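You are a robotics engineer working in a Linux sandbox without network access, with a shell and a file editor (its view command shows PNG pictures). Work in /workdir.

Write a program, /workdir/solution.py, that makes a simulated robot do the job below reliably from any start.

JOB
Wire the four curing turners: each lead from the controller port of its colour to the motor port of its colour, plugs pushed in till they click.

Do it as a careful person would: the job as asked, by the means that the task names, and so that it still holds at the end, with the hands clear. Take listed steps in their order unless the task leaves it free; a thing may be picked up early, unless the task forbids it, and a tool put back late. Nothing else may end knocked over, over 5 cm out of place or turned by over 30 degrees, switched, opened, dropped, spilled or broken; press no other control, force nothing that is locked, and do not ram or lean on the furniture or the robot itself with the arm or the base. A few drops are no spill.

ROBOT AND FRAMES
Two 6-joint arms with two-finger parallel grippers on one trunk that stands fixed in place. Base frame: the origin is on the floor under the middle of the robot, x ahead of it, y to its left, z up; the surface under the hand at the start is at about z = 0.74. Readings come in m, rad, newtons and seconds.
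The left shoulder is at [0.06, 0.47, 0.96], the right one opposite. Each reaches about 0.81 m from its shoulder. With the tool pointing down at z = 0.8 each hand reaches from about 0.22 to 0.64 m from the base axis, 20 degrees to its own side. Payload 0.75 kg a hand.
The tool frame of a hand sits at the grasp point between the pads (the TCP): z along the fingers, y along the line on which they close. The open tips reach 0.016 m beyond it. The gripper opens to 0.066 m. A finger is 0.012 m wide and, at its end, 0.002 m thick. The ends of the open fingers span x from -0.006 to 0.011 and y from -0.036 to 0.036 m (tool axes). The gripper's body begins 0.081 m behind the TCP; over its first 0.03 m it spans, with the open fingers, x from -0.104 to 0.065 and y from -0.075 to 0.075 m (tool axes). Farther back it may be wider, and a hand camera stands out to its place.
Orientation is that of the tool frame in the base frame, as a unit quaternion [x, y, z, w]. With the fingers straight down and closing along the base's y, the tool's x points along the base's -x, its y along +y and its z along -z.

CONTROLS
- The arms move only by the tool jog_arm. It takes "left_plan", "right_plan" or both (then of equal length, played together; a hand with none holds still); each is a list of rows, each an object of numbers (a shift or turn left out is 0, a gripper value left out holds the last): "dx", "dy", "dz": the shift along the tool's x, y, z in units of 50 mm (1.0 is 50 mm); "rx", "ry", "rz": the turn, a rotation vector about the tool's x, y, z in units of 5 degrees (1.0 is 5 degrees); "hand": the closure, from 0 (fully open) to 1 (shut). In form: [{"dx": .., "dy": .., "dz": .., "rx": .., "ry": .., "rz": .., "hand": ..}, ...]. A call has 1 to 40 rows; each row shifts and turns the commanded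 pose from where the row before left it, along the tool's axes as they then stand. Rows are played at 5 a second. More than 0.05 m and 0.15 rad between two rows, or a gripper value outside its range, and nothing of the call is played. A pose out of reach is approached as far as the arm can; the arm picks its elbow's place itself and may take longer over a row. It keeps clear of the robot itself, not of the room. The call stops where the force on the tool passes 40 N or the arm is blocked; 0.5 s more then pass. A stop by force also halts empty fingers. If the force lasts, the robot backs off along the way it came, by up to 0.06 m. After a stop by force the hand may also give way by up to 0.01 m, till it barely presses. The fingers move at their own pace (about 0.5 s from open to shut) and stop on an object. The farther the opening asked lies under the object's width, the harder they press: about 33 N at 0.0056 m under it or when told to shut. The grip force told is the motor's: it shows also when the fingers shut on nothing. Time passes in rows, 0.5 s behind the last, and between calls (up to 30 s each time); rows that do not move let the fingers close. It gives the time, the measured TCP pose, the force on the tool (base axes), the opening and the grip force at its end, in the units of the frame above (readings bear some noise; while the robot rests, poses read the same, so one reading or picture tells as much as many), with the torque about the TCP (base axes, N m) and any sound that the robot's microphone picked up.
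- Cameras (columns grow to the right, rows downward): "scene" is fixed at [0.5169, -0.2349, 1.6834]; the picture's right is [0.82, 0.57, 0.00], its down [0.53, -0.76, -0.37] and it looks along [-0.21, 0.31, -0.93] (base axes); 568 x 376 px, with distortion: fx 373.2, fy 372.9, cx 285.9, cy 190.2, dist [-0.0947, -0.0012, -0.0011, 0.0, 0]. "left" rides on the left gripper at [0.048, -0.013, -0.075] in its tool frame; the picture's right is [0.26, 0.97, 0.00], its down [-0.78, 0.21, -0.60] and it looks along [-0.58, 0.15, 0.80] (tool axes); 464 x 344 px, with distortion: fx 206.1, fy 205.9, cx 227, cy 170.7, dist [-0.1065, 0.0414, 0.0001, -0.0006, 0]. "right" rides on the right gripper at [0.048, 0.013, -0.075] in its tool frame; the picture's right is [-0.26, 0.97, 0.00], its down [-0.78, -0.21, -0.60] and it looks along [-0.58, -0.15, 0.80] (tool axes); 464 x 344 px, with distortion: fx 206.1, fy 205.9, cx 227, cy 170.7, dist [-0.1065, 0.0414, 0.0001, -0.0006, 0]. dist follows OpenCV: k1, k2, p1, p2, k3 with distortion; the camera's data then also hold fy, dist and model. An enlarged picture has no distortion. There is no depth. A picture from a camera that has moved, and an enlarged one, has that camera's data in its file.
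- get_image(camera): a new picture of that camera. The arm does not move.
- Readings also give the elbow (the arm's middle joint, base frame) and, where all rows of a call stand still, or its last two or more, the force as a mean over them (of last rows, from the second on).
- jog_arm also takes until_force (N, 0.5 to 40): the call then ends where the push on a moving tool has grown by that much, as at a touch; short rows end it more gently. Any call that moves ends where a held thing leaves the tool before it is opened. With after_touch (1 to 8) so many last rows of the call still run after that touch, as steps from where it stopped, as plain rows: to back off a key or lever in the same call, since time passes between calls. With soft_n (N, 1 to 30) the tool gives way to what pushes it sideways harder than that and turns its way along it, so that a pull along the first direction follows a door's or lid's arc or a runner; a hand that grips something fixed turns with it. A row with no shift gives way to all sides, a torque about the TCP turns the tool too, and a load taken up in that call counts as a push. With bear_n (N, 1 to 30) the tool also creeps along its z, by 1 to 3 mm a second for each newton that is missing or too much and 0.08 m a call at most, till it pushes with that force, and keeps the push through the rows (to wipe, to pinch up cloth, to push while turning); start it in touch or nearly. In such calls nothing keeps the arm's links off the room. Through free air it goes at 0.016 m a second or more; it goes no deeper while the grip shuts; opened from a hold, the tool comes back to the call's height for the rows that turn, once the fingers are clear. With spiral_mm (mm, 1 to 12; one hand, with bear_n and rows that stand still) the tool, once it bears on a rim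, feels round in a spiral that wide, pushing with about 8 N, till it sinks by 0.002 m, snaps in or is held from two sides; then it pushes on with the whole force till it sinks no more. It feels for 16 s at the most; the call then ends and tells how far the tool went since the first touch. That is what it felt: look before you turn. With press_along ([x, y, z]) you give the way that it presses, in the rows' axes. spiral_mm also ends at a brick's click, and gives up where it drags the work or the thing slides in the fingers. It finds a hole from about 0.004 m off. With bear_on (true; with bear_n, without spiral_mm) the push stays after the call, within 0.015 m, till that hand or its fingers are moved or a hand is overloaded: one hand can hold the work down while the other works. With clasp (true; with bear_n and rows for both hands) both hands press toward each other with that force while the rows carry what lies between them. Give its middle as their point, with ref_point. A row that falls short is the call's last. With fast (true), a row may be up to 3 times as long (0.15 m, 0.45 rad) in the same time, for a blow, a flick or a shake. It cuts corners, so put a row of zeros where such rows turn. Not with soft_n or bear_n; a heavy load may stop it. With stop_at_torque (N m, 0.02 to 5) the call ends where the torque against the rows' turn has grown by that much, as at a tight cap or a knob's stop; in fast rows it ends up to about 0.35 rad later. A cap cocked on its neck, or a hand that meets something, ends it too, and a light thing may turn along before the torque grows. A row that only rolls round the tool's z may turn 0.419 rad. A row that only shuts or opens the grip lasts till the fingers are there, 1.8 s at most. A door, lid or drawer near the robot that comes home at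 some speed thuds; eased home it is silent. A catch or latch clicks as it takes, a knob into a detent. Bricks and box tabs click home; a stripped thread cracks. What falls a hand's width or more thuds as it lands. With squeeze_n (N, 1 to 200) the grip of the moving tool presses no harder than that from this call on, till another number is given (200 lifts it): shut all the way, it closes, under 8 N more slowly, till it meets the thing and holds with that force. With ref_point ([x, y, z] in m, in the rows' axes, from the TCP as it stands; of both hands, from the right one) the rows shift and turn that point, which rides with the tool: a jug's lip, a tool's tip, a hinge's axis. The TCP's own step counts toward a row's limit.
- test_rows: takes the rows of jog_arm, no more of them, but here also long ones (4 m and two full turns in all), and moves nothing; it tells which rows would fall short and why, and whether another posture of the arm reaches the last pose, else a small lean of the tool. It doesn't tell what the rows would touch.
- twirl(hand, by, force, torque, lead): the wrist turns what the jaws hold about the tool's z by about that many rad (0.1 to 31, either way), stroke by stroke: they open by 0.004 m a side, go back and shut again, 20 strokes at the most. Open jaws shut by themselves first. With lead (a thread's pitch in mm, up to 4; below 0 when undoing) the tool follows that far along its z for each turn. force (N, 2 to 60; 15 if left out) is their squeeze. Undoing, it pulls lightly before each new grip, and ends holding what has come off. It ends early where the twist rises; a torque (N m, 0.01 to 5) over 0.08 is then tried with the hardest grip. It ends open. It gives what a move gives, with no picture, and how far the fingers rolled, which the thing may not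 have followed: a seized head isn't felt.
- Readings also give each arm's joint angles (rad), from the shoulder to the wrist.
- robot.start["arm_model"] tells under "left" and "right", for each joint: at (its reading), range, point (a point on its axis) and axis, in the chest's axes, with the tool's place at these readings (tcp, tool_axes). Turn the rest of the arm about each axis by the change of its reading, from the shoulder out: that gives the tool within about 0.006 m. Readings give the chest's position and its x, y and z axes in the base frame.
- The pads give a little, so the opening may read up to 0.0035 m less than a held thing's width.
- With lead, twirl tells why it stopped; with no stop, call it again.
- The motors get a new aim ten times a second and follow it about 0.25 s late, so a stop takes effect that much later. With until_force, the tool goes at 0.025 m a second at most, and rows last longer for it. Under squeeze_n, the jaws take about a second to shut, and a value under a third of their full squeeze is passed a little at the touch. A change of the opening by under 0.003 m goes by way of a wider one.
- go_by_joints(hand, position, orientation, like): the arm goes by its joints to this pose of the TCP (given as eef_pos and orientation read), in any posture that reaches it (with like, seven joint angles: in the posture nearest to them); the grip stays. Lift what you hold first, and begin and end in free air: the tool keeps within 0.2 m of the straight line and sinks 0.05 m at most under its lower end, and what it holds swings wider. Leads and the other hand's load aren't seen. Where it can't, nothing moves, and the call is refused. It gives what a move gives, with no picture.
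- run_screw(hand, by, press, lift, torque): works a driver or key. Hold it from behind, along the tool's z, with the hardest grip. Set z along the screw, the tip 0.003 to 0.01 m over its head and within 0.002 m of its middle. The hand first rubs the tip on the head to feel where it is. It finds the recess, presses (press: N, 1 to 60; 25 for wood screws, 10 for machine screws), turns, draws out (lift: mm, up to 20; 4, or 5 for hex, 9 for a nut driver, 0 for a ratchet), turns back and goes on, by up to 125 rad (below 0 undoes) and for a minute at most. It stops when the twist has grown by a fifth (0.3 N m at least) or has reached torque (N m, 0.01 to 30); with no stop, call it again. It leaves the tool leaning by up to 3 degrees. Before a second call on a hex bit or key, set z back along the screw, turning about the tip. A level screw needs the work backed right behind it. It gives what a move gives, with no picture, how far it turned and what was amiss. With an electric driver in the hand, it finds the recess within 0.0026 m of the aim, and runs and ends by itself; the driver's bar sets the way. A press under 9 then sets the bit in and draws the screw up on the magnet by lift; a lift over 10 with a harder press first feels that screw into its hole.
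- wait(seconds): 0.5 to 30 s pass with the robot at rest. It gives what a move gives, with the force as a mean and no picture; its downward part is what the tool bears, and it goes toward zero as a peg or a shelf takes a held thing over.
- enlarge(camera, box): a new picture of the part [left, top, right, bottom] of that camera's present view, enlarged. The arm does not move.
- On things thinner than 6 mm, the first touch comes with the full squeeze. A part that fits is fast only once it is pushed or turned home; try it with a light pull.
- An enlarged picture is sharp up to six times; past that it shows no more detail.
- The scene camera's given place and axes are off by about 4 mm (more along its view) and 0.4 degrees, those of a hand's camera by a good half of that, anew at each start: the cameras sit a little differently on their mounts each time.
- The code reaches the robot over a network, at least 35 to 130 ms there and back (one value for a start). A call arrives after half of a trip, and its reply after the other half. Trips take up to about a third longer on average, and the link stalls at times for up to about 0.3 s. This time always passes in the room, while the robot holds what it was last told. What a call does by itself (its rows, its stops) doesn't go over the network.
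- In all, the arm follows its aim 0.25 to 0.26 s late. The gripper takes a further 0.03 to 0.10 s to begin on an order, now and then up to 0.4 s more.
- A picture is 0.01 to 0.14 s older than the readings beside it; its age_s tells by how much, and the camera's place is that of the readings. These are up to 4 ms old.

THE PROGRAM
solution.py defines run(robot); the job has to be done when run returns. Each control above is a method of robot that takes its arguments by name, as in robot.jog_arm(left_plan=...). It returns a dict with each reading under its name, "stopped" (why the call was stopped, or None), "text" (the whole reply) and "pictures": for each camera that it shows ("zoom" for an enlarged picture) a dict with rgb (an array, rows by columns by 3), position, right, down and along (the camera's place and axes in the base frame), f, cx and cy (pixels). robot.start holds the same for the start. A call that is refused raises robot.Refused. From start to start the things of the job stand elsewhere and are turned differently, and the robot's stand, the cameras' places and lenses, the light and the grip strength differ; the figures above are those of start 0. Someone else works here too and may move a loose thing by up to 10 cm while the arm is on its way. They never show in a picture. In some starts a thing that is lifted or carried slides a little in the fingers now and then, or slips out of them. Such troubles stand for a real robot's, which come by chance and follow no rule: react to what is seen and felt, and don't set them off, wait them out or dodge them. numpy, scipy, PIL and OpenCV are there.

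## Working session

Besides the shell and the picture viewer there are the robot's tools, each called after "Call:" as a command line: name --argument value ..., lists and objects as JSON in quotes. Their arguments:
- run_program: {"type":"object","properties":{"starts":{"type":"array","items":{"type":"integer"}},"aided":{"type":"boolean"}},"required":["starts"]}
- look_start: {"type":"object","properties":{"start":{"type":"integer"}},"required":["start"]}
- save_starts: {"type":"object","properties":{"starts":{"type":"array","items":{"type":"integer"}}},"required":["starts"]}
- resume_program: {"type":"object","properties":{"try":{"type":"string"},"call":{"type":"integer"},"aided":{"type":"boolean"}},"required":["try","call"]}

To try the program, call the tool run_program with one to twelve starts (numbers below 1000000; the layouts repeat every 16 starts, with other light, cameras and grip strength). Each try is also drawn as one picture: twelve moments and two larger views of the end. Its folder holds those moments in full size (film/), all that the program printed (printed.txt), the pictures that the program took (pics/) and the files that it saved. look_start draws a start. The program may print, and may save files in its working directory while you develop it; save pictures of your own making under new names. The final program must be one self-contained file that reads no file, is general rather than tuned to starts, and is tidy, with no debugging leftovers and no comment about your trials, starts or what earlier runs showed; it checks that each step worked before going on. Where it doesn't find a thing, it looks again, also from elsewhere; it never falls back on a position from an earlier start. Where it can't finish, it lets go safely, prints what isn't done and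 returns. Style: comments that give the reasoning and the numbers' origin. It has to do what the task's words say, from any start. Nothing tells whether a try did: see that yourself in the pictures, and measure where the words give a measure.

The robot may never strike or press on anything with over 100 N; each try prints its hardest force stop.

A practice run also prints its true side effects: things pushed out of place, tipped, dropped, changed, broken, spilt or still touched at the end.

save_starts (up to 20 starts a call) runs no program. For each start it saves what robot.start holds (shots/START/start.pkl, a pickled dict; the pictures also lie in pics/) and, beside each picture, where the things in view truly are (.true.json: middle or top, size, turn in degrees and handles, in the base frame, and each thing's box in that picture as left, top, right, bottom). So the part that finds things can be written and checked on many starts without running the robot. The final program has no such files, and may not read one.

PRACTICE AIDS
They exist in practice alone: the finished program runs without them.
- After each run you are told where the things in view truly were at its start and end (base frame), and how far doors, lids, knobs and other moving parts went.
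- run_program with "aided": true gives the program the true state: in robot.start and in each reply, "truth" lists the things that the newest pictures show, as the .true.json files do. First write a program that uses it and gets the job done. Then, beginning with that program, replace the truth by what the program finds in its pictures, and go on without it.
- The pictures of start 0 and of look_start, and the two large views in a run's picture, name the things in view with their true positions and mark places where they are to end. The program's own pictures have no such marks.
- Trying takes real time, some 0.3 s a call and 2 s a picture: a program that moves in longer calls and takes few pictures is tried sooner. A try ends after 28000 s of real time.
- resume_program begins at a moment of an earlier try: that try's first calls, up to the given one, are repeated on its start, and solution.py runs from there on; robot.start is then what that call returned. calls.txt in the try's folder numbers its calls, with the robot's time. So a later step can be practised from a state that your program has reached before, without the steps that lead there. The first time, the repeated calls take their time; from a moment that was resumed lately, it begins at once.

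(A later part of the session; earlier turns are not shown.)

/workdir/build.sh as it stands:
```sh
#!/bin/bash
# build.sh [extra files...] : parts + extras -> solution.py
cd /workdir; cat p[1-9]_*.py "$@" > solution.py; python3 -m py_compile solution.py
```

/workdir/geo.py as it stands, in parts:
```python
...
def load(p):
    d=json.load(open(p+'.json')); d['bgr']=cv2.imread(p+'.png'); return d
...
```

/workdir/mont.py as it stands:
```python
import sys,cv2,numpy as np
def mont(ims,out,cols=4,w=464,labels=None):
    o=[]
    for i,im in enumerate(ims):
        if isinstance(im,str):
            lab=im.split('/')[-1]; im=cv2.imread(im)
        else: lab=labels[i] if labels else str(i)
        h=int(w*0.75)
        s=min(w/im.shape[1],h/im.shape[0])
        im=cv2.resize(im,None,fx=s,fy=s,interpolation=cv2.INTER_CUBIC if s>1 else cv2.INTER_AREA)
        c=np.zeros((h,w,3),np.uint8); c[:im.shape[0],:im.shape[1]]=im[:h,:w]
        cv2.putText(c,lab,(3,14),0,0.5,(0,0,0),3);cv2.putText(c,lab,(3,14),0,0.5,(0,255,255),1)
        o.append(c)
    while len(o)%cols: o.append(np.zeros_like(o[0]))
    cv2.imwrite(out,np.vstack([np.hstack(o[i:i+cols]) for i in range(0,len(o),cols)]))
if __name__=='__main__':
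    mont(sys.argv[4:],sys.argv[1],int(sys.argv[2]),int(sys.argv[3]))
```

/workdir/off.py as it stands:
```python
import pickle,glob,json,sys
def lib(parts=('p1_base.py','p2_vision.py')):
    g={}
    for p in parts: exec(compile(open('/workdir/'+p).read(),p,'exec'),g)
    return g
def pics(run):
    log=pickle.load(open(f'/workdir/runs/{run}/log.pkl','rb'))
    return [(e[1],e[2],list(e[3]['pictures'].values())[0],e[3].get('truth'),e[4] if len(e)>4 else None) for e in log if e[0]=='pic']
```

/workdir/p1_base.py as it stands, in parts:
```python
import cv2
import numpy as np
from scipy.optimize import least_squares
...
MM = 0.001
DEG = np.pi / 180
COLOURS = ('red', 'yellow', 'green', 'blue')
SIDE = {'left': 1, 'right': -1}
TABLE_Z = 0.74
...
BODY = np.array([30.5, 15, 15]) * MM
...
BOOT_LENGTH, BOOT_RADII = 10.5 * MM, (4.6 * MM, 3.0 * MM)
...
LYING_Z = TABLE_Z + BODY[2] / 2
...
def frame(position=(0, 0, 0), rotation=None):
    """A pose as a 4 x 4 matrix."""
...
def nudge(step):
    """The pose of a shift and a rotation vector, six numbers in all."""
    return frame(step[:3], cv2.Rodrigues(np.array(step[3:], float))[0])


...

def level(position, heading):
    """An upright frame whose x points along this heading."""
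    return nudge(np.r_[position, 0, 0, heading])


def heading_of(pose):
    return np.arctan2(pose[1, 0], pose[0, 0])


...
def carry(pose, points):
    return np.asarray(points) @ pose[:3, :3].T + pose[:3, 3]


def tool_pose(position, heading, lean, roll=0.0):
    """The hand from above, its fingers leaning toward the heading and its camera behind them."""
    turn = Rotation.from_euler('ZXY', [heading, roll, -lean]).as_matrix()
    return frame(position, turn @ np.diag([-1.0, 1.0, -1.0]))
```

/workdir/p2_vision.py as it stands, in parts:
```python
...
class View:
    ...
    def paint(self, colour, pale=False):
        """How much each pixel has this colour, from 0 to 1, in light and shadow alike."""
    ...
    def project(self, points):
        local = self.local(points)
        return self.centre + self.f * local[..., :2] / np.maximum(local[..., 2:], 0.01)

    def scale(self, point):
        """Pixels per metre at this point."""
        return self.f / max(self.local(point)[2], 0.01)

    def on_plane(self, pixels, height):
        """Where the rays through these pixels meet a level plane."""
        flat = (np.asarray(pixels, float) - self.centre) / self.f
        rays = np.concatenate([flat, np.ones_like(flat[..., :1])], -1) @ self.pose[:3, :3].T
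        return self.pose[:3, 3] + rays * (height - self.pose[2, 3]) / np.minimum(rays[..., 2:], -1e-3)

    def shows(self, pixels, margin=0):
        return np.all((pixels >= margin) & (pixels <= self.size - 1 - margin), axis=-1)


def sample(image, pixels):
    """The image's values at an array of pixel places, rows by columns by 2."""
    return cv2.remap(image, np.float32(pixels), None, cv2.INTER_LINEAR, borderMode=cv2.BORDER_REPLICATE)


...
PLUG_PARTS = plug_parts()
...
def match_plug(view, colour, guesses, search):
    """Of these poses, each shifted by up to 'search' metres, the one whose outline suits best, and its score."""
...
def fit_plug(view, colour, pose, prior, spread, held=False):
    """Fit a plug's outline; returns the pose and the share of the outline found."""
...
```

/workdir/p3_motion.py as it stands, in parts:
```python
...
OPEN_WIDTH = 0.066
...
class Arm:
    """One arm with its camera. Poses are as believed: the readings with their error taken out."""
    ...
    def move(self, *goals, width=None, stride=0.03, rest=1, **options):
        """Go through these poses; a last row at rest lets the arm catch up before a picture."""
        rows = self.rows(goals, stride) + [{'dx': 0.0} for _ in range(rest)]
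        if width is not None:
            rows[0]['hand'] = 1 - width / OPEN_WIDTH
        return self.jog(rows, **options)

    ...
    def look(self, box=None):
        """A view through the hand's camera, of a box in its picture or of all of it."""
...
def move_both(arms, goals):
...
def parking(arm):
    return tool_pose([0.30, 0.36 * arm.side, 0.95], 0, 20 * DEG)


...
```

View /workdir/v/a.png

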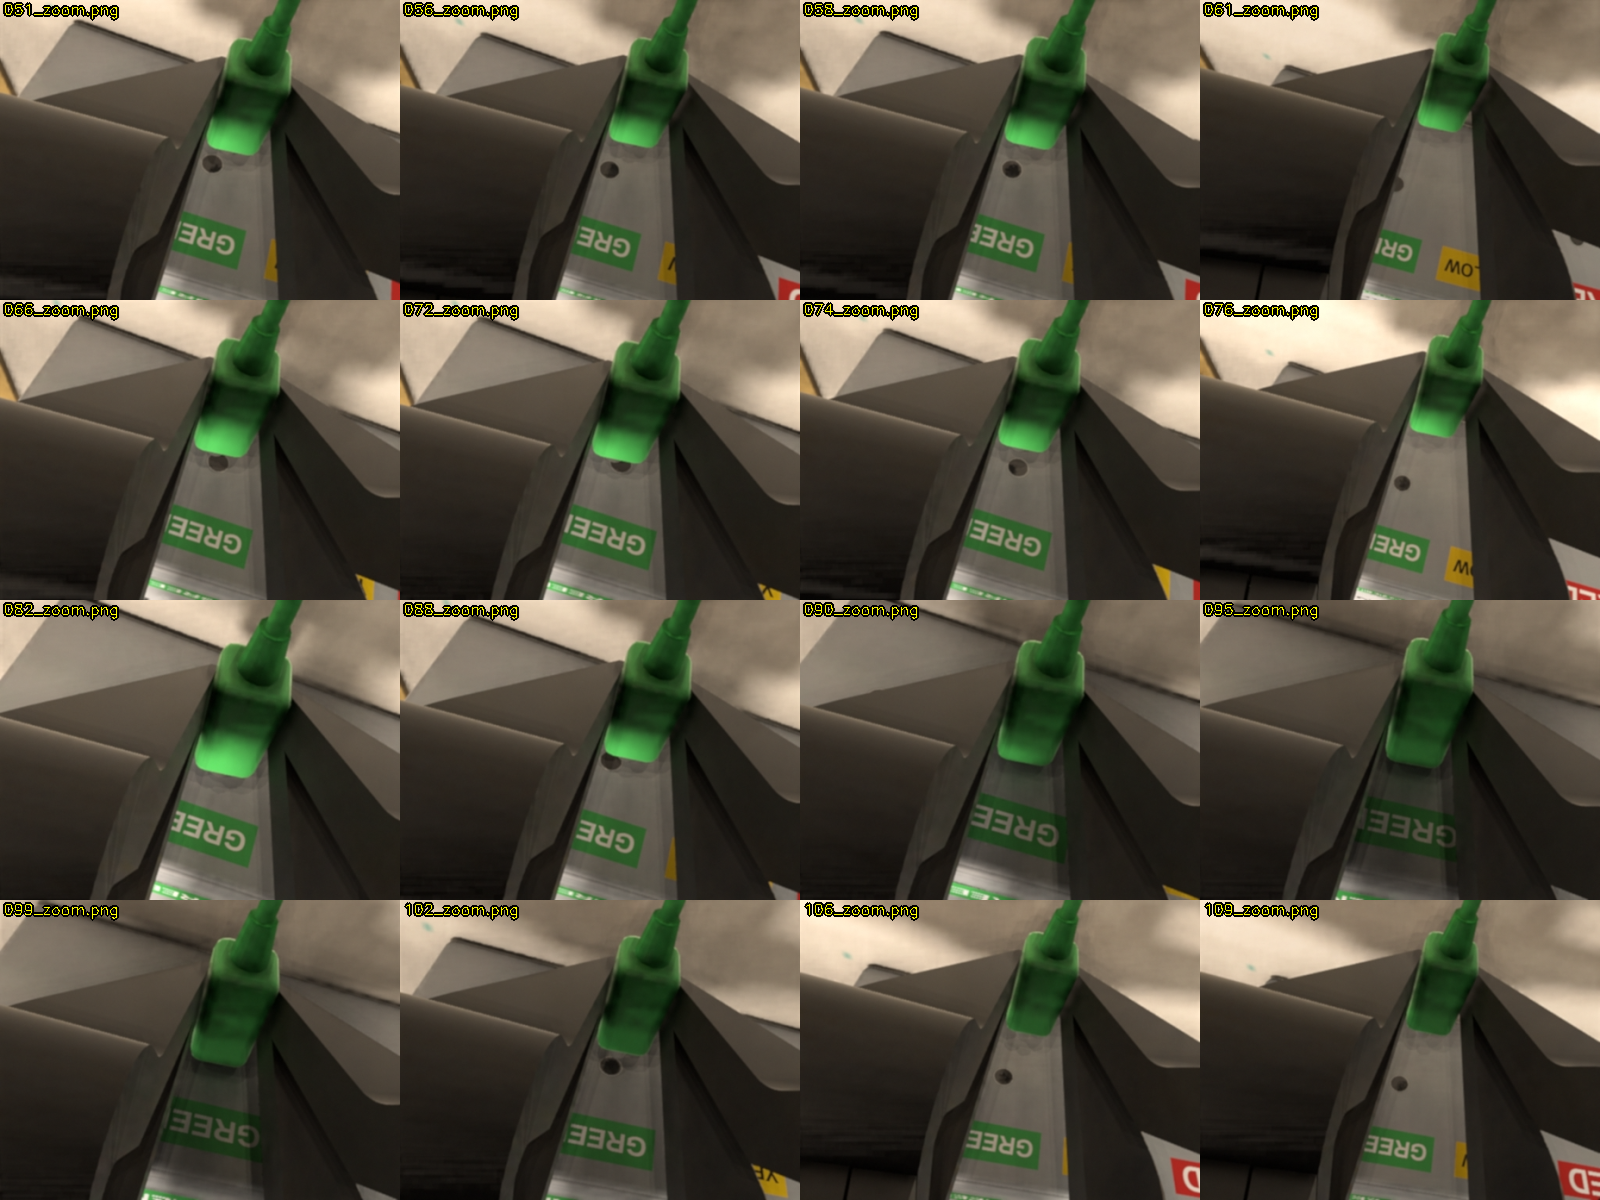

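```bash
cd /workdir
cat > x_log.py <<'E'


class Log:
    """dev only: records every call"""
    def __init__(s, r):
        s.r = r; s.start = r.start; s.Refused = r.Refused; s.log = [('start', {}, r.start)]
    def __getattr__(s, n):
        def f(**k):
            r = getattr(s.r, n)(**k)
            s.log.append((n, k, r))
            return r
        return f
    def save(s):
        import pickle
        pickle.dump(s.log, open('log.pkl', 'wb'))
E
cat > x_fric.py <<'E'
def run(robot):
    robot = Log(robot)
    arms = {name: Arm(robot, name) for name in SIDE}
    move_both(arms, {n: parking(a) for n, a in arms.items()})
    robot.get_image(camera='scene')
    rng = np.random.default_rng(1)
    for arm in arms.values():
        for y in (0.28, 0.10):
            arm.move(tool_pose([0.36, y * arm.side, 0.96], 0, 5 * DEG), width=OPEN_WIDTH, stride=0.04, rest=2)
            arm.look()
            arm.look([120, 0, 344, 168])
        arm.move(tool_pose([0.42, 0.06 * arm.side, 0.82], 0, 22 * DEG), rest=1)
        for k in range(14):
            step = np.r_[rng.normal(size=3) * 0.005, rng.normal(size=3) * 1.0 * DEG]
            arm.move(arm.pose @ nudge(step), rest=0)
        arm.move(parking(arm))
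    robot.save()
E
./build.sh x_log.py x_fric.py
```

```text
(no output)
```

Call:
run_program --starts '[0,13,15,8]' --aided true

```text
start 0: the program ran to its end; ended at 44 s after 46 calls; force stops 0; side effects: none; picture: runs/010_start0/film.png
truly, at the start (base frame, m): green lead middle [0.37, 0.199, 0.744]; green plug middle [0.47, 0.241, 0.747], turned -85.0 degrees; green plug middle [0.476, 0.175, 0.747], turned -86.0 degrees; blue lead middle [0.341, 0.121, 0.744]; blue plug middle [0.45, 0.125, 0.748], turned -106.0 degrees; blue plug middle [0.432, 0.061, 0.747], turned -106.0 degrees; yellow lead middle [0.306, -0.048, 0.743]; yellow plug middle [0.413, -0.031, 0.747], turned -99.0 degrees; yellow plug middle [0.403, -0.097, 0.747], turned -99.0 degrees; red lead middle [0.296, -0.219, 0.743]; red plug middle [0.384, -0.155, 0.747], turned -72.0 degrees; red plug middle [0.405, -0.218, 0.747], turned -72.0 degrees
truly, at the end (base frame, m): green lead middle [0.37, 0.199, 0.744]; green plug middle [0.47, 0.241, 0.747], turned -85.0 degrees; green plug middle [0.476, 0.175, 0.747], turned -86.0 degrees; blue lead middle [0.341, 0.121, 0.744]; blue plug middle [0.45, 0.125, 0.748], turned -106.0 degrees; blue plug middle [0.432, 0.061, 0.747], turned -106.0 degrees; yellow lead middle [0.306, -0.048, 0.743]; yellow plug middle [0.413, -0.031, 0.747], turned -99.0 degrees; yellow plug middle [0.403, -0.097, 0.747], turned -99.0 degrees; red lead middle [0.296, -0.219, 0.743]; red plug middle [0.384, -0.155, 0.747], turned -72.0 degrees; red plug middle [0.405, -0.218, 0.747], turned -72.0 degrees

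start 13: the program ran to its end; ended at 43 s after 46 calls; force stops 0; side effects: none; picture: runs/010_start13/film.png
truly, at the start (base frame, m): green lead middle [0.352, 0.267, 0.743]; green plug middle [0.428, 0.345, 0.747], turned -62.0 degrees; green plug middle [0.459, 0.287, 0.747], turned -62.0 degrees; blue lead middle [0.318, 0.201, 0.745]; blue plug middle [0.423, 0.228, 0.747], turned -94.0 degrees; blue plug middle [0.42, 0.161, 0.747], turned -94.0 degrees; yellow lead middle [0.359, 0.115, 0.743]; yellow plug middle [0.467, 0.107, 0.747], turned -112.0 degrees; yellow plug middle [0.443, 0.046, 0.747], turned -111.0 degrees; red lead middle [0.365, -0.045, 0.743]; red plug middle [0.467, -0.006, 0.747], turned -87.0 degrees; red plug middle [0.47, -0.072, 0.747], turned -87.0 degrees
truly, at the end (base frame, m): green lead middle [0.352, 0.267, 0.743]; green plug middle [0.428, 0.345, 0.747], turned -62.0 degrees; green plug middle [0.459, 0.287, 0.747], turned -62.0 degrees; blue lead middle [0.318, 0.201, 0.745]; blue plug middle [0.423, 0.228, 0.747], turned -94.0 degrees; blue plug middle [0.42, 0.161, 0.747], turned -94.0 degrees; yellow lead middle [0.359, 0.115, 0.743]; yellow plug middle [0.467, 0.107, 0.747], turned -112.0 degrees; yellow plug middle [0.443, 0.046, 0.747], turned -111.0 degrees; red lead middle [0.365, -0.045, 0.743]; red plug middle [0.467, -0.006, 0.747], turned -87.0 degrees; red plug middle [0.47, -0.072, 0.747], turned -87.0 degrees

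start 15: the program ran to its end; ended at 45 s after 46 calls; force stops 0; side effects: none; picture: runs/010_start15/film.png
truly, at the start (base frame, m): green lead middle [0.295, 0.231, 0.745]; green plug middle [0.404, 0.255, 0.747], turned -94.0 degrees; green plug middle [0.393, 0.191, 0.747], turned -96.0 degrees; blue lead middle [0.293, 0.12, 0.744]; blue plug middle [0.402, 0.111, 0.747], turned -114.0 degrees; blue plug middle [0.377, 0.049, 0.747], turned -112.0 degrees; yellow lead middle [0.365, -0.006, 0.75]; yellow plug middle [0.465, 0.037, 0.747], turned -84.0 degrees; yellow plug middle [0.473, -0.028, 0.747], turned -84.0 degrees; red lead middle [0.356, -0.053, 0.743]; red plug middle [0.464, -0.072, 0.747], turned -118.0 degrees; red plug middle [0.433, -0.13, 0.747], turned -118.0 degrees
truly, at the end (base frame, m): green lead middle [0.295, 0.231, 0.745]; green plug middle [0.404, 0.255, 0.747], turned -94.0 degrees; green plug middle [0.393, 0.191, 0.747], turned -96.0 degrees; blue lead middle [0.293, 0.12, 0.744]; blue plug middle [0.402, 0.111, 0.747], turned -114.0 degrees; blue plug middle [0.377, 0.049, 0.747], turned -112.0 degrees; yellow lead middle [0.365, -0.006, 0.75]; yellow plug middle [0.465, 0.037, 0.747], turned -84.0 degrees; yellow plug middle [0.473, -0.028, 0.747], turned -84.0 degrees; red lead middle [0.356, -0.053, 0.743]; red plug middle [0.464, -0.072, 0.747], turned -118.0 degrees; red plug middle [0.433, -0.13, 0.747], turned -118.0 degrees

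start 8: the program ran to its end; ended at 44 s after 46 calls; force stops 0; side effects: none; picture: runs/010_start8/film.png
truly, at the start (base frame, m): green lead middle [0.302, 0.192, 0.743]; green plug middle [0.405, 0.229, 0.747], turned -88.0 degrees; green plug middle [0.407, 0.163, 0.747], turned -88.0 degrees; blue lead middle [0.327, -0.023, 0.743]; blue plug middle [0.433, 0.017, 0.747], turned -88.0 degrees; blue plug middle [0.429, -0.049, 0.747], turned -88.0 degrees; yellow lead middle [0.336, -0.048, 0.744]; yellow plug middle [0.44, -0.016, 0.747], turned -90.0 degrees; yellow plug middle [0.44, -0.082, 0.747], turned -90.0 degrees; red lead middle [0.363, -0.197, 0.743]; red plug middle [0.469, -0.173, 0.747], turned -95.0 degrees; red plug middle [0.464, -0.239, 0.747], turned -95.0 degrees
truly, at the end (base frame, m): green lead middle [0.302, 0.192, 0.743]; green plug middle [0.405, 0.229, 0.747], turned -88.0 degrees; green plug middle [0.407, 0.163, 0.747], turned -88.0 degrees; blue lead middle [0.327, -0.023, 0.743]; blue plug middle [0.433, 0.017, 0.747], turned -88.0 degrees; blue plug middle [0.429, -0.049, 0.747], turned -88.0 degrees; yellow lead middle [0.336, -0.048, 0.744]; yellow plug middle [0.44, -0.016, 0.747], turned -90.0 degrees; yellow plug middle [0.44, -0.082, 0.747], turned -90.0 degrees; red lead middle [0.363, -0.197, 0.743]; red plug middle [0.469, -0.173, 0.747], turned -95.0 degrees; red plug middle [0.464, -0.239, 0.747], turned -95.0 degrees
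```

```bash
cd /workdir && python3 mont.py v/a.png 4 464 $(for s in 0 13; do ls runs/010_start$s/pics/*.png | grep -v 000_ | grep -v scene; done)
```

```text
(no output)
```

View /workdir/v/a.png

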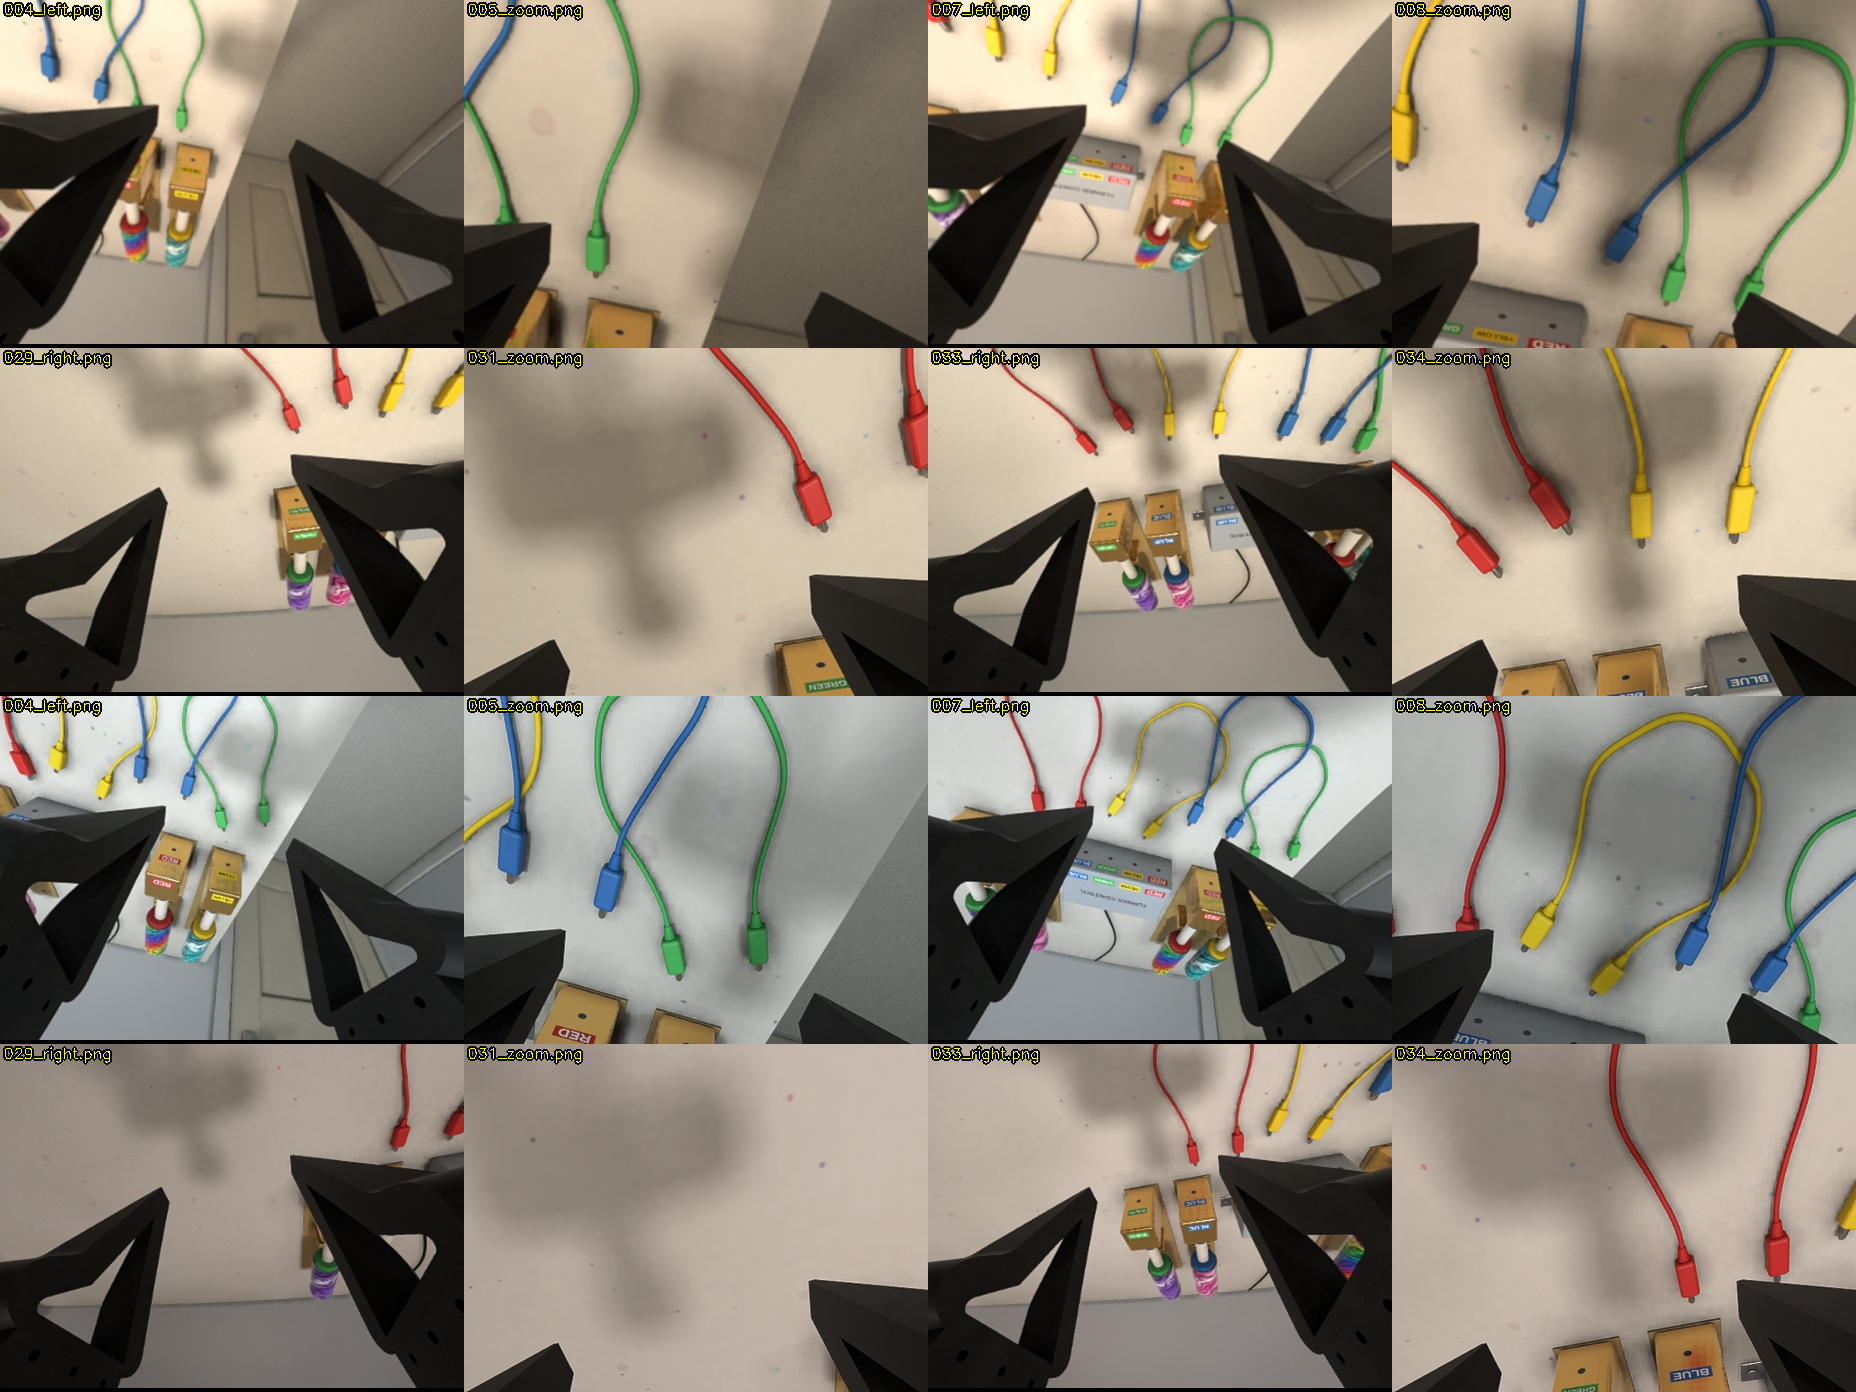

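```bash
cd /workdir && cat > /tmp/fr.py <<'E'
import sys; sys.path.insert(0,'/workdir')
import pickle,numpy as np
from off import lib
g=lib(('p1_base.py','p2_vision.py','p3_motion.py')); globals().update(g)
np.set_printoptions(suppress=True,linewidth=200,precision=1)
def fk(m,q):
    T=np.eye(4); J=[]
    for i in (0,1,3,4,5,6):
        a=T[:3,:3]@np.array(m['axis'][i]); p=carry(T,m['point'][i]); J.append((a,p))
        R=Rotation.from_rotvec(np.array(m['axis'][i])*(q[i]-m['at'][i])).as_matrix()
        T=T@frame(np.array(m['point'][i])-R@m['point'][i],R)
    tool=T@frame(m['tcp'],np.array(m['tool_axes']).T)
    return tool,np.array([np.r_[np.cross(a,tool[:3,3]-p),a] for a,p in J]).T
idx=[0,1,3,4,5,6]
for s in (0,13,15,8):
    log=pickle.load(open(f'/workdir/runs/010_start{s}/log.pkl','rb'))
    st=log[0][2]
    for name in ('left','right'):
        m=st['arm_model'][name]
        rd=lambda r: frame(r[name+'_eef_pos'],Rotation.from_quat(r[name+'_orientation']).as_matrix())
        cmd=rd(st); D=[]; qp=np.array(st[name+'_joint angles'])
        for n,k,r in log[1:]:
            if n!='jog_arm' or name+'_plan' not in k: continue
            for row in k[name+'_plan']:
                cmd=cmd@nudge(np.r_[[row.get(a,0)*0.05 for a in('dx','dy','dz')],[row.get(a,0)*5*DEG for a in('rx','ry','rz')]])
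            q=np.array(r[name+'_joint angles']); T,J=fk(m,q); R=rd(r)
            e=np.r_[cmd[:3,3]-R[:3,3],Rotation.from_matrix(cmd[:3,:3]@R[:3,:3].T).as_rotvec()]
            lag=np.linalg.solve(J,e); tau=J.T@np.r_[r[name+'_force'],r[name+'_moment']]
            D.append((lag*1e3,(q-qp)[idx]*1e3,tau)); qp=q
            fkerr=(T[:3,3]+st['chest position']-R[:3,3])*1e3
        if s==0 and name=='left':
            for d in D: print(d[0],d[1],np.array2string(d[2],precision=2))
        D=np.array(D)[3:-1]
        out=[]
        for j in range(6):
            up=D[D[:,1,j]>3,0,j]; dn=D[D[:,1,j]<-3,0,j]
            kk=np.polyfit(D[:,0,j]/1e3,D[:,2,j],1)[0]
            out.append(f'{(up.mean()-dn.mean())/2:5.1f}±{np.r_[up-up.mean(),dn-dn.mean()].std():3.1f} k{kk:4.0f}')
        print(s,name,' | '.join(out),fkerr)
E
python3 /tmp/fr.py
```

```text
[ 0.4 -3.4  0.2 -6.2  8.4 -1.5] [-140. -569.  956. -238. -697.   -9.] [ 0.46 -0.21 -2.13  0.13 -1.12  0.05]
[ 10.7  11.6 -15.8  -4.8   6.7   5.3] [  14.  411. -475.  182.  285.  -94.] [-0.42  0.97  3.23 -0.13  1.57  0.06]
[ 5.5  4.8 -7.1  4.  -1.6  4. ] [ 337.  425. -595.  -26.  193.  326.] [-0.62  1.33  4.08 -0.1   2.54 -0.07]
[ 9.7  3.5 -9.7  1.5 -3.   4.7] [  40.  290.   44. -330. -466.  269.] [-0.98  0.17  3.16  0.12  2.32 -0.06]
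[ 7.1  1.9 -3.7  0.6 -3.3 -4.1] [  0.   9. -18.  10.  32.  -9.] [-0.63  1.    3.71  0.35  2.31  0.04]
[-2.9 -2.9  8.3  6.8 -9.2 -9.7] [  0.   0.   0.  -1. -11. -14.] [ 0.36 -0.87 -0.83 -0.03 -0.26  0.06]
[ -6.1  -6.3   0.8  11.3  -4.2 -10.8] [-4.  0.  0.  5. -5. -7.] [ 1.12 -0.28 -1.23  0.14 -0.8   0.06]
[ -5.9   7.7 -14.7   8.3  -0.6  -5.7] [ -8.   2. -24.  33.  30. -57.] [-0.86  1.27  3.83  0.27  2.36  0.04]
[ -1.9   7.8 -16.7   4.4   3.2  -0.7] [ -13.   47. -110.   23.   63.  -44.] [-0.08  1.16  3.83  0.47  2.51  0.09]
[  3.3 -15.2   7.4  14.6 -10.2 -10.1] [  6.   1.  21.  15. -34.  -2.] [ 0.6  -0.7  -3.15 -0.26 -2.13 -0.05]
[  6.6   5.6 -15.9   1.7   1.7   3.4] [  8.   0. -12. -10.  -5.  18.] [-1.29  0.6   3.3   0.02  2.41 -0.04]
[ 6.9  4.8 -9.1  6.  -3.   1.5] [  4.  13. -30.   0.  16.  12.] [-0.98  1.53  4.03  0.07  2.61 -0.12]
[ 4.1  1.3 -0.8  9.5 -9.4  3.6] [ 2.  3. -2.  2. 17.  2.] [-1.11  0.55  3.49 -0.08  2.53 -0.15]
[ 8.8  7.1 -0.3 -3.9 -7.5  7.1] [ 12.   9.   0. -18. -17.  40.] [-0.14 -0.39  1.4   0.13  1.34 -0.03]
[ 7.9  1.7 -5.7 -0.2 -5.7  6. ] [ 3.  0. -5. -3. 30.  7.] [-0.9   0.96  2.66  0.1   1.75 -0.03]
[  3.8 -21.7   6.7   3.4  -0.3  -3.9] [ 0. -2.  7. 21.  5. -4.] [ 0.28  0.01 -3.63 -0.28 -2.92  0.07]
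[ -7.6 -23.1  12.1   4.9 -13.    1.6] [ -1. -12.  19.   0. -18.  11.] [ 1.01 -0.39 -3.83 -0.1  -2.86 -0.02]
[  1.2 -14.4  13.5  -4.6 -10.5   8.5] [  0.   0.   4. -28. -26.  47.] [ 0.76 -0.9  -3.05 -0.17 -2.01 -0.05]
[-1.2 -4.  -0.8 -2.2 12.7 -4.6] [ -400. -1210.  1190.   125.  -103.  -496.] [ 0.76 -0.29 -2.21  0.26 -1.35  0.06]
0 left   5.9±2.0 k -88 |  13.8±2.3 k  49 |   8.5±6.7 k-275 |   4.1±4.0 k  -6 |   2.1±4.2 k 233 |   5.2±3.0 k  -6 [-0.1  0.2 -0. ]
0 right   7.0±1.0 k -54 |  13.4±2.5 k   2 |   8.8±5.0 k-196 |   4.6±3.0 k  17 |   2.0±4.0 k-142 |   6.9±4.8 k  -6 [0.1 0.4 0.3]
13 left   5.3±1.3 k -41 |  12.0±3.6 k  10 |   3.3±6.6 k-276 |   3.0±3.3 k  14 |  -1.3±3.7 k -17 |   7.2±2.6 k -10 [ 0.3  0.2 -0.3]
13 right   4.4±1.0 k -58 |  15.0±2.2 k -10 |   8.0±8.5 k-229 |   3.5±3.7 k   9 |   0.0±2.9 k 183 |   6.7±5.2 k  -9 [0.2 0.2 0.3]
15 left   5.8±1.7 k -52 |  12.3±0.9 k   5 |   6.1±5.0 k-255 |   2.6±3.6 k -14 |   3.2±3.6 k   2 |   5.6±4.3 k  -3 [ 0.1 -0.1 -0.1]
15 right   4.6±1.4 k -82 |  15.4±3.0 k -18 |   6.6±8.0 k-237 |   4.0±3.7 k  12 |   2.7±4.4 k -45 |   7.5±5.0 k  -9 [0.5 0.4 0.4]
8 left   5.9±1.3 k -61 |  16.0±8.0 k  17 |  12.3±4.7 k-199 |   3.5±1.6 k   3 |   3.3±5.6 k 145 |   7.0±2.5 k  -8 [ 0.1 -0.1  0.1]
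8 right   5.7±1.2 k -40 |  11.3±1.5 k   5 |   6.2±5.3 k-279 |   3.8±3.9 k  -5 |   0.5±3.2 k 177 |   5.6±5.0 k  -6 [ 0.1 -0.1  0.3]
```

```bash
cd /workdir && df -h /workdir | tail -1
cat > p4_table.py <<'E'
# ---------------------------------------------------------------- the table

# The chart's cells are 1 mm; it spans all of the table that lies between the robot and the ports.
CHART_CORNER, CHART_CELLS = np.array([0.15, -0.55]), (450, 1100)
CABLE_RADIUS = 2.25 * MM
REAR = BODY[0] / 2 + BOOT_LENGTH
Plug = namedtuple('Plug', 'colour pose share')


def cells(points):
    """Chart places, as (column, row), of points in the base frame."""
    return ((np.asarray(points)[..., :2] - CHART_CORNER) / MM)[..., ::-1]


def patch(pose, xs, ys, step=MM):
    """A level grid of points in this frame, over these ranges of its x and y."""
    x, y = np.meshgrid(np.arange(*xs, step), np.arange(*ys, step), indexing='ij')
    return carry(pose, np.stack([x, y, 0 * x], -1))


def chart_grid(height):
    far = np.array(CHART_CELLS) * MM - MM / 2
    return patch(frame([*CHART_CORNER, height]), (0, far[0]), (0, far[1]))


def flat(pose, height=None):
    """The pose with its tilt taken out."""
    return level([*pose[:2, 3], pose[2, 3] if height is None else height], heading_of(pose))


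def lying_plug(view, colour, place):
    """The plug that best explains a thick patch of colour at this place on the table."""
    guess, _ = match_plug(view, colour, [level(place, h) for h in np.arange(-180, 180, 15) * DEG], 12 * MM)
    prior = level(view.on_plane(view.project(guess[:3, 3]), LYING_Z), heading_of(guess))
    # It may lie on a cable, and the arm's height is known to some millimetres only.
    return Plug(colour, *fit_plug(view, colour, prior, prior, [0.01, 0.01, 0.003, 3 * DEG, 4 * DEG, 15 * DEG]))


class Chart:
    """The table from above: the loose plugs, and where cables and other thick things lie."""

    def __init__(self, views, row):
        self.plugs = []
        self.cables = {colour: np.zeros(CHART_CELLS, np.float32) for colour in COLOURS}
        self.solid = np.zeros(CHART_CELLS, np.float32)
        self.row = row
        for view in views:
            self.add(view)
        for plug in self.plugs:
            for part in PLUG_PARTS:
                hull = cv2.convexHull(np.float32(cells(carry(plug.pose, part))))
                cv2.fillConvexPoly(self.solid, np.int32(np.rint(hull)), 1)
        self.any_cable = np.max(list(self.cables.values()), axis=0)

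    def add(self, view):
        grids = [chart_grid(height) for height in (LYING_Z, TABLE_Z + CABLE_RADIUS)]
        pixels = [view.project(grid) for grid in grids]
        seen = view.shows(pixels[0]) & (self.before_row(grids[0]) > 2 * MM)
        for colour in COLOURS:
            rest = view.paint(colour).copy()
            tried = np.zeros(CHART_CELLS, np.uint8)
            for _ in range(6):
                # A body is 15 mm thick; two cables side by side make 9 mm.
                thickness = cv2.distanceTransform(np.uint8((sample(rest, pixels[0]) > 0.5) & seen), cv2.DIST_L2, 5)
                thickness[tried > 0] = 0
                cell = np.unravel_index(thickness.argmax(), CHART_CELLS)
                if thickness[cell] < 4.5:
                    break
                cv2.circle(tried, cell[::-1], 12, 1, -1)
                plug = lying_plug(view, colour, grids[0][cell])
                if plug.share < 0.55 or self.before_row(plug.pose[:3, 3]) < 4 * MM:
                    continue
                self.keep(plug)
                for part in PLUG_PARTS:
                    hull = np.int32(np.rint(cv2.convexHull(np.float32(view.project(carry(plug.pose, part))))))
                    cv2.fillConvexPoly(rest, hull, 0)
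                    cv2.polylines(rest, [hull], True, 0, int(np.ceil(3 * MM * view.scale(plug.pose[:3, 3]))) + 1)
            self.cables[colour] = np.maximum(self.cables[colour], sample(rest, pixels[1]) * seen)
            lumps = cv2.morphologyEx(sample(rest, pixels[0]) * seen, cv2.MORPH_OPEN,
                                     cv2.getStructuringElement(cv2.MORPH_ELLIPSE, (11, 11)))
            self.solid = np.maximum(self.solid, lumps)

    def keep(self, plug):
        """Two views of one plug disagree by less than its width; the clearer one counts."""
        twins = [p for p in self.plugs if p.colour == plug.colour and distance(p.pose, plug.pose) < 13 * MM]
        if all(plug.share > twin.share for twin in twins):
            self.plugs = [p for p in self.plugs if not any(p is twin for twin in twins)] + [plug]

    def before_row(self, points):
        """How far these points lie in front of the ports' faces."""
        return (self.row[:3, 3] - points) @ self.row[:3, 0]

    @staticmethod
    def area(layer, pose, xs, ys):
        """Square millimetres covered in two strips, at these distances on either side of a frame's x axis."""
        return sum(float(sample(layer, cells(patch(pose, xs, (low + MM / 2, high)))).sum())
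                   for low, high in (ys, (-ys[1], -ys[0])))

    def follow(self, plug, length):
        """Frames along a plug's cable, 4 mm apart, each heading toward the plug."""
        pose, frames, lost = flat(plug.pose) @ frame([-REAR, 0, 0]), [], 0
        turns = np.array([0, 8, -8, 16, -16, 26, -26]) * DEG
        for _ in range(int(length / (4 * MM))):
            options = [pose @ level([0, 0, 0], turn) for turn in turns]
            cover = [self.area(self.cables[plug.colour], o, (-13 * MM, -3 * MM), (0, 2 * MM)) / 40 - 0.3 * abs(t)
                     for o, t in zip(options, turns)]
            # Another cable may hide it for a step or two.
            lost = lost + 1 if max(cover) < 0.4 else 0
            if lost > 3:
                break
            pose = options[int(np.argmax(cover))] @ frame([-4 * MM, 0, 0])
            frames.append(pose)
        return frames[:len(frames) - min(lost, 3)]


E
python3 - <<'E'
import re
s=open('/workdir/p1_base.py').read()
s=s.replace("import cv2\n","from collections import namedtuple\n\nimport cv2\n",1)
s=s.replace('''def level(position, heading):''','''def distance(a, b):
    return np.linalg.norm(a[:3, 3] - b[:3, 3])


def level(position, heading):''')
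open('/workdir/p1_base.py','w').write(s)
s=open('/workdir/p2_vision.py').read()
# avoid shadowing the helper
s=re.sub(r'\bdistance\b(?!s| are|,? in)', 'offset', s)
open('/workdir/p2_vision.py','w').write(s)
E
grep -n "offset\|distance" p2_vision.py
```

```text
/dev/vda        252G  1.7G   80G   2% /
91:    Returns the distances in pixels and a weight for each.
112:    offset = along[best + 2 * lag] + step * (np.clip(share, 0, 1).sum(1) - 0.5 - lag)
114:    return offset, weight * view.shows(pixels + offset[:, None] * normals, gap)
224:    offset, weight = find_edges(view, np.float32(field), pixels, normals, max(1, 0.2 * radius),
226:    return points, normals, pixels + offset[:, None] * normals, weight
245:        offset, weight = find_edges(view, field, pixels, normals, reach, gap)
246:        return LABEL_POINTS, normals, pixels + offset[:, None] * normals, weight
381:        offset, weight = find_edges(view, view.paint(colour), pixels, normals, reach,
383:        return points, normals, pixels + offset[:, None] * normals, weight
```

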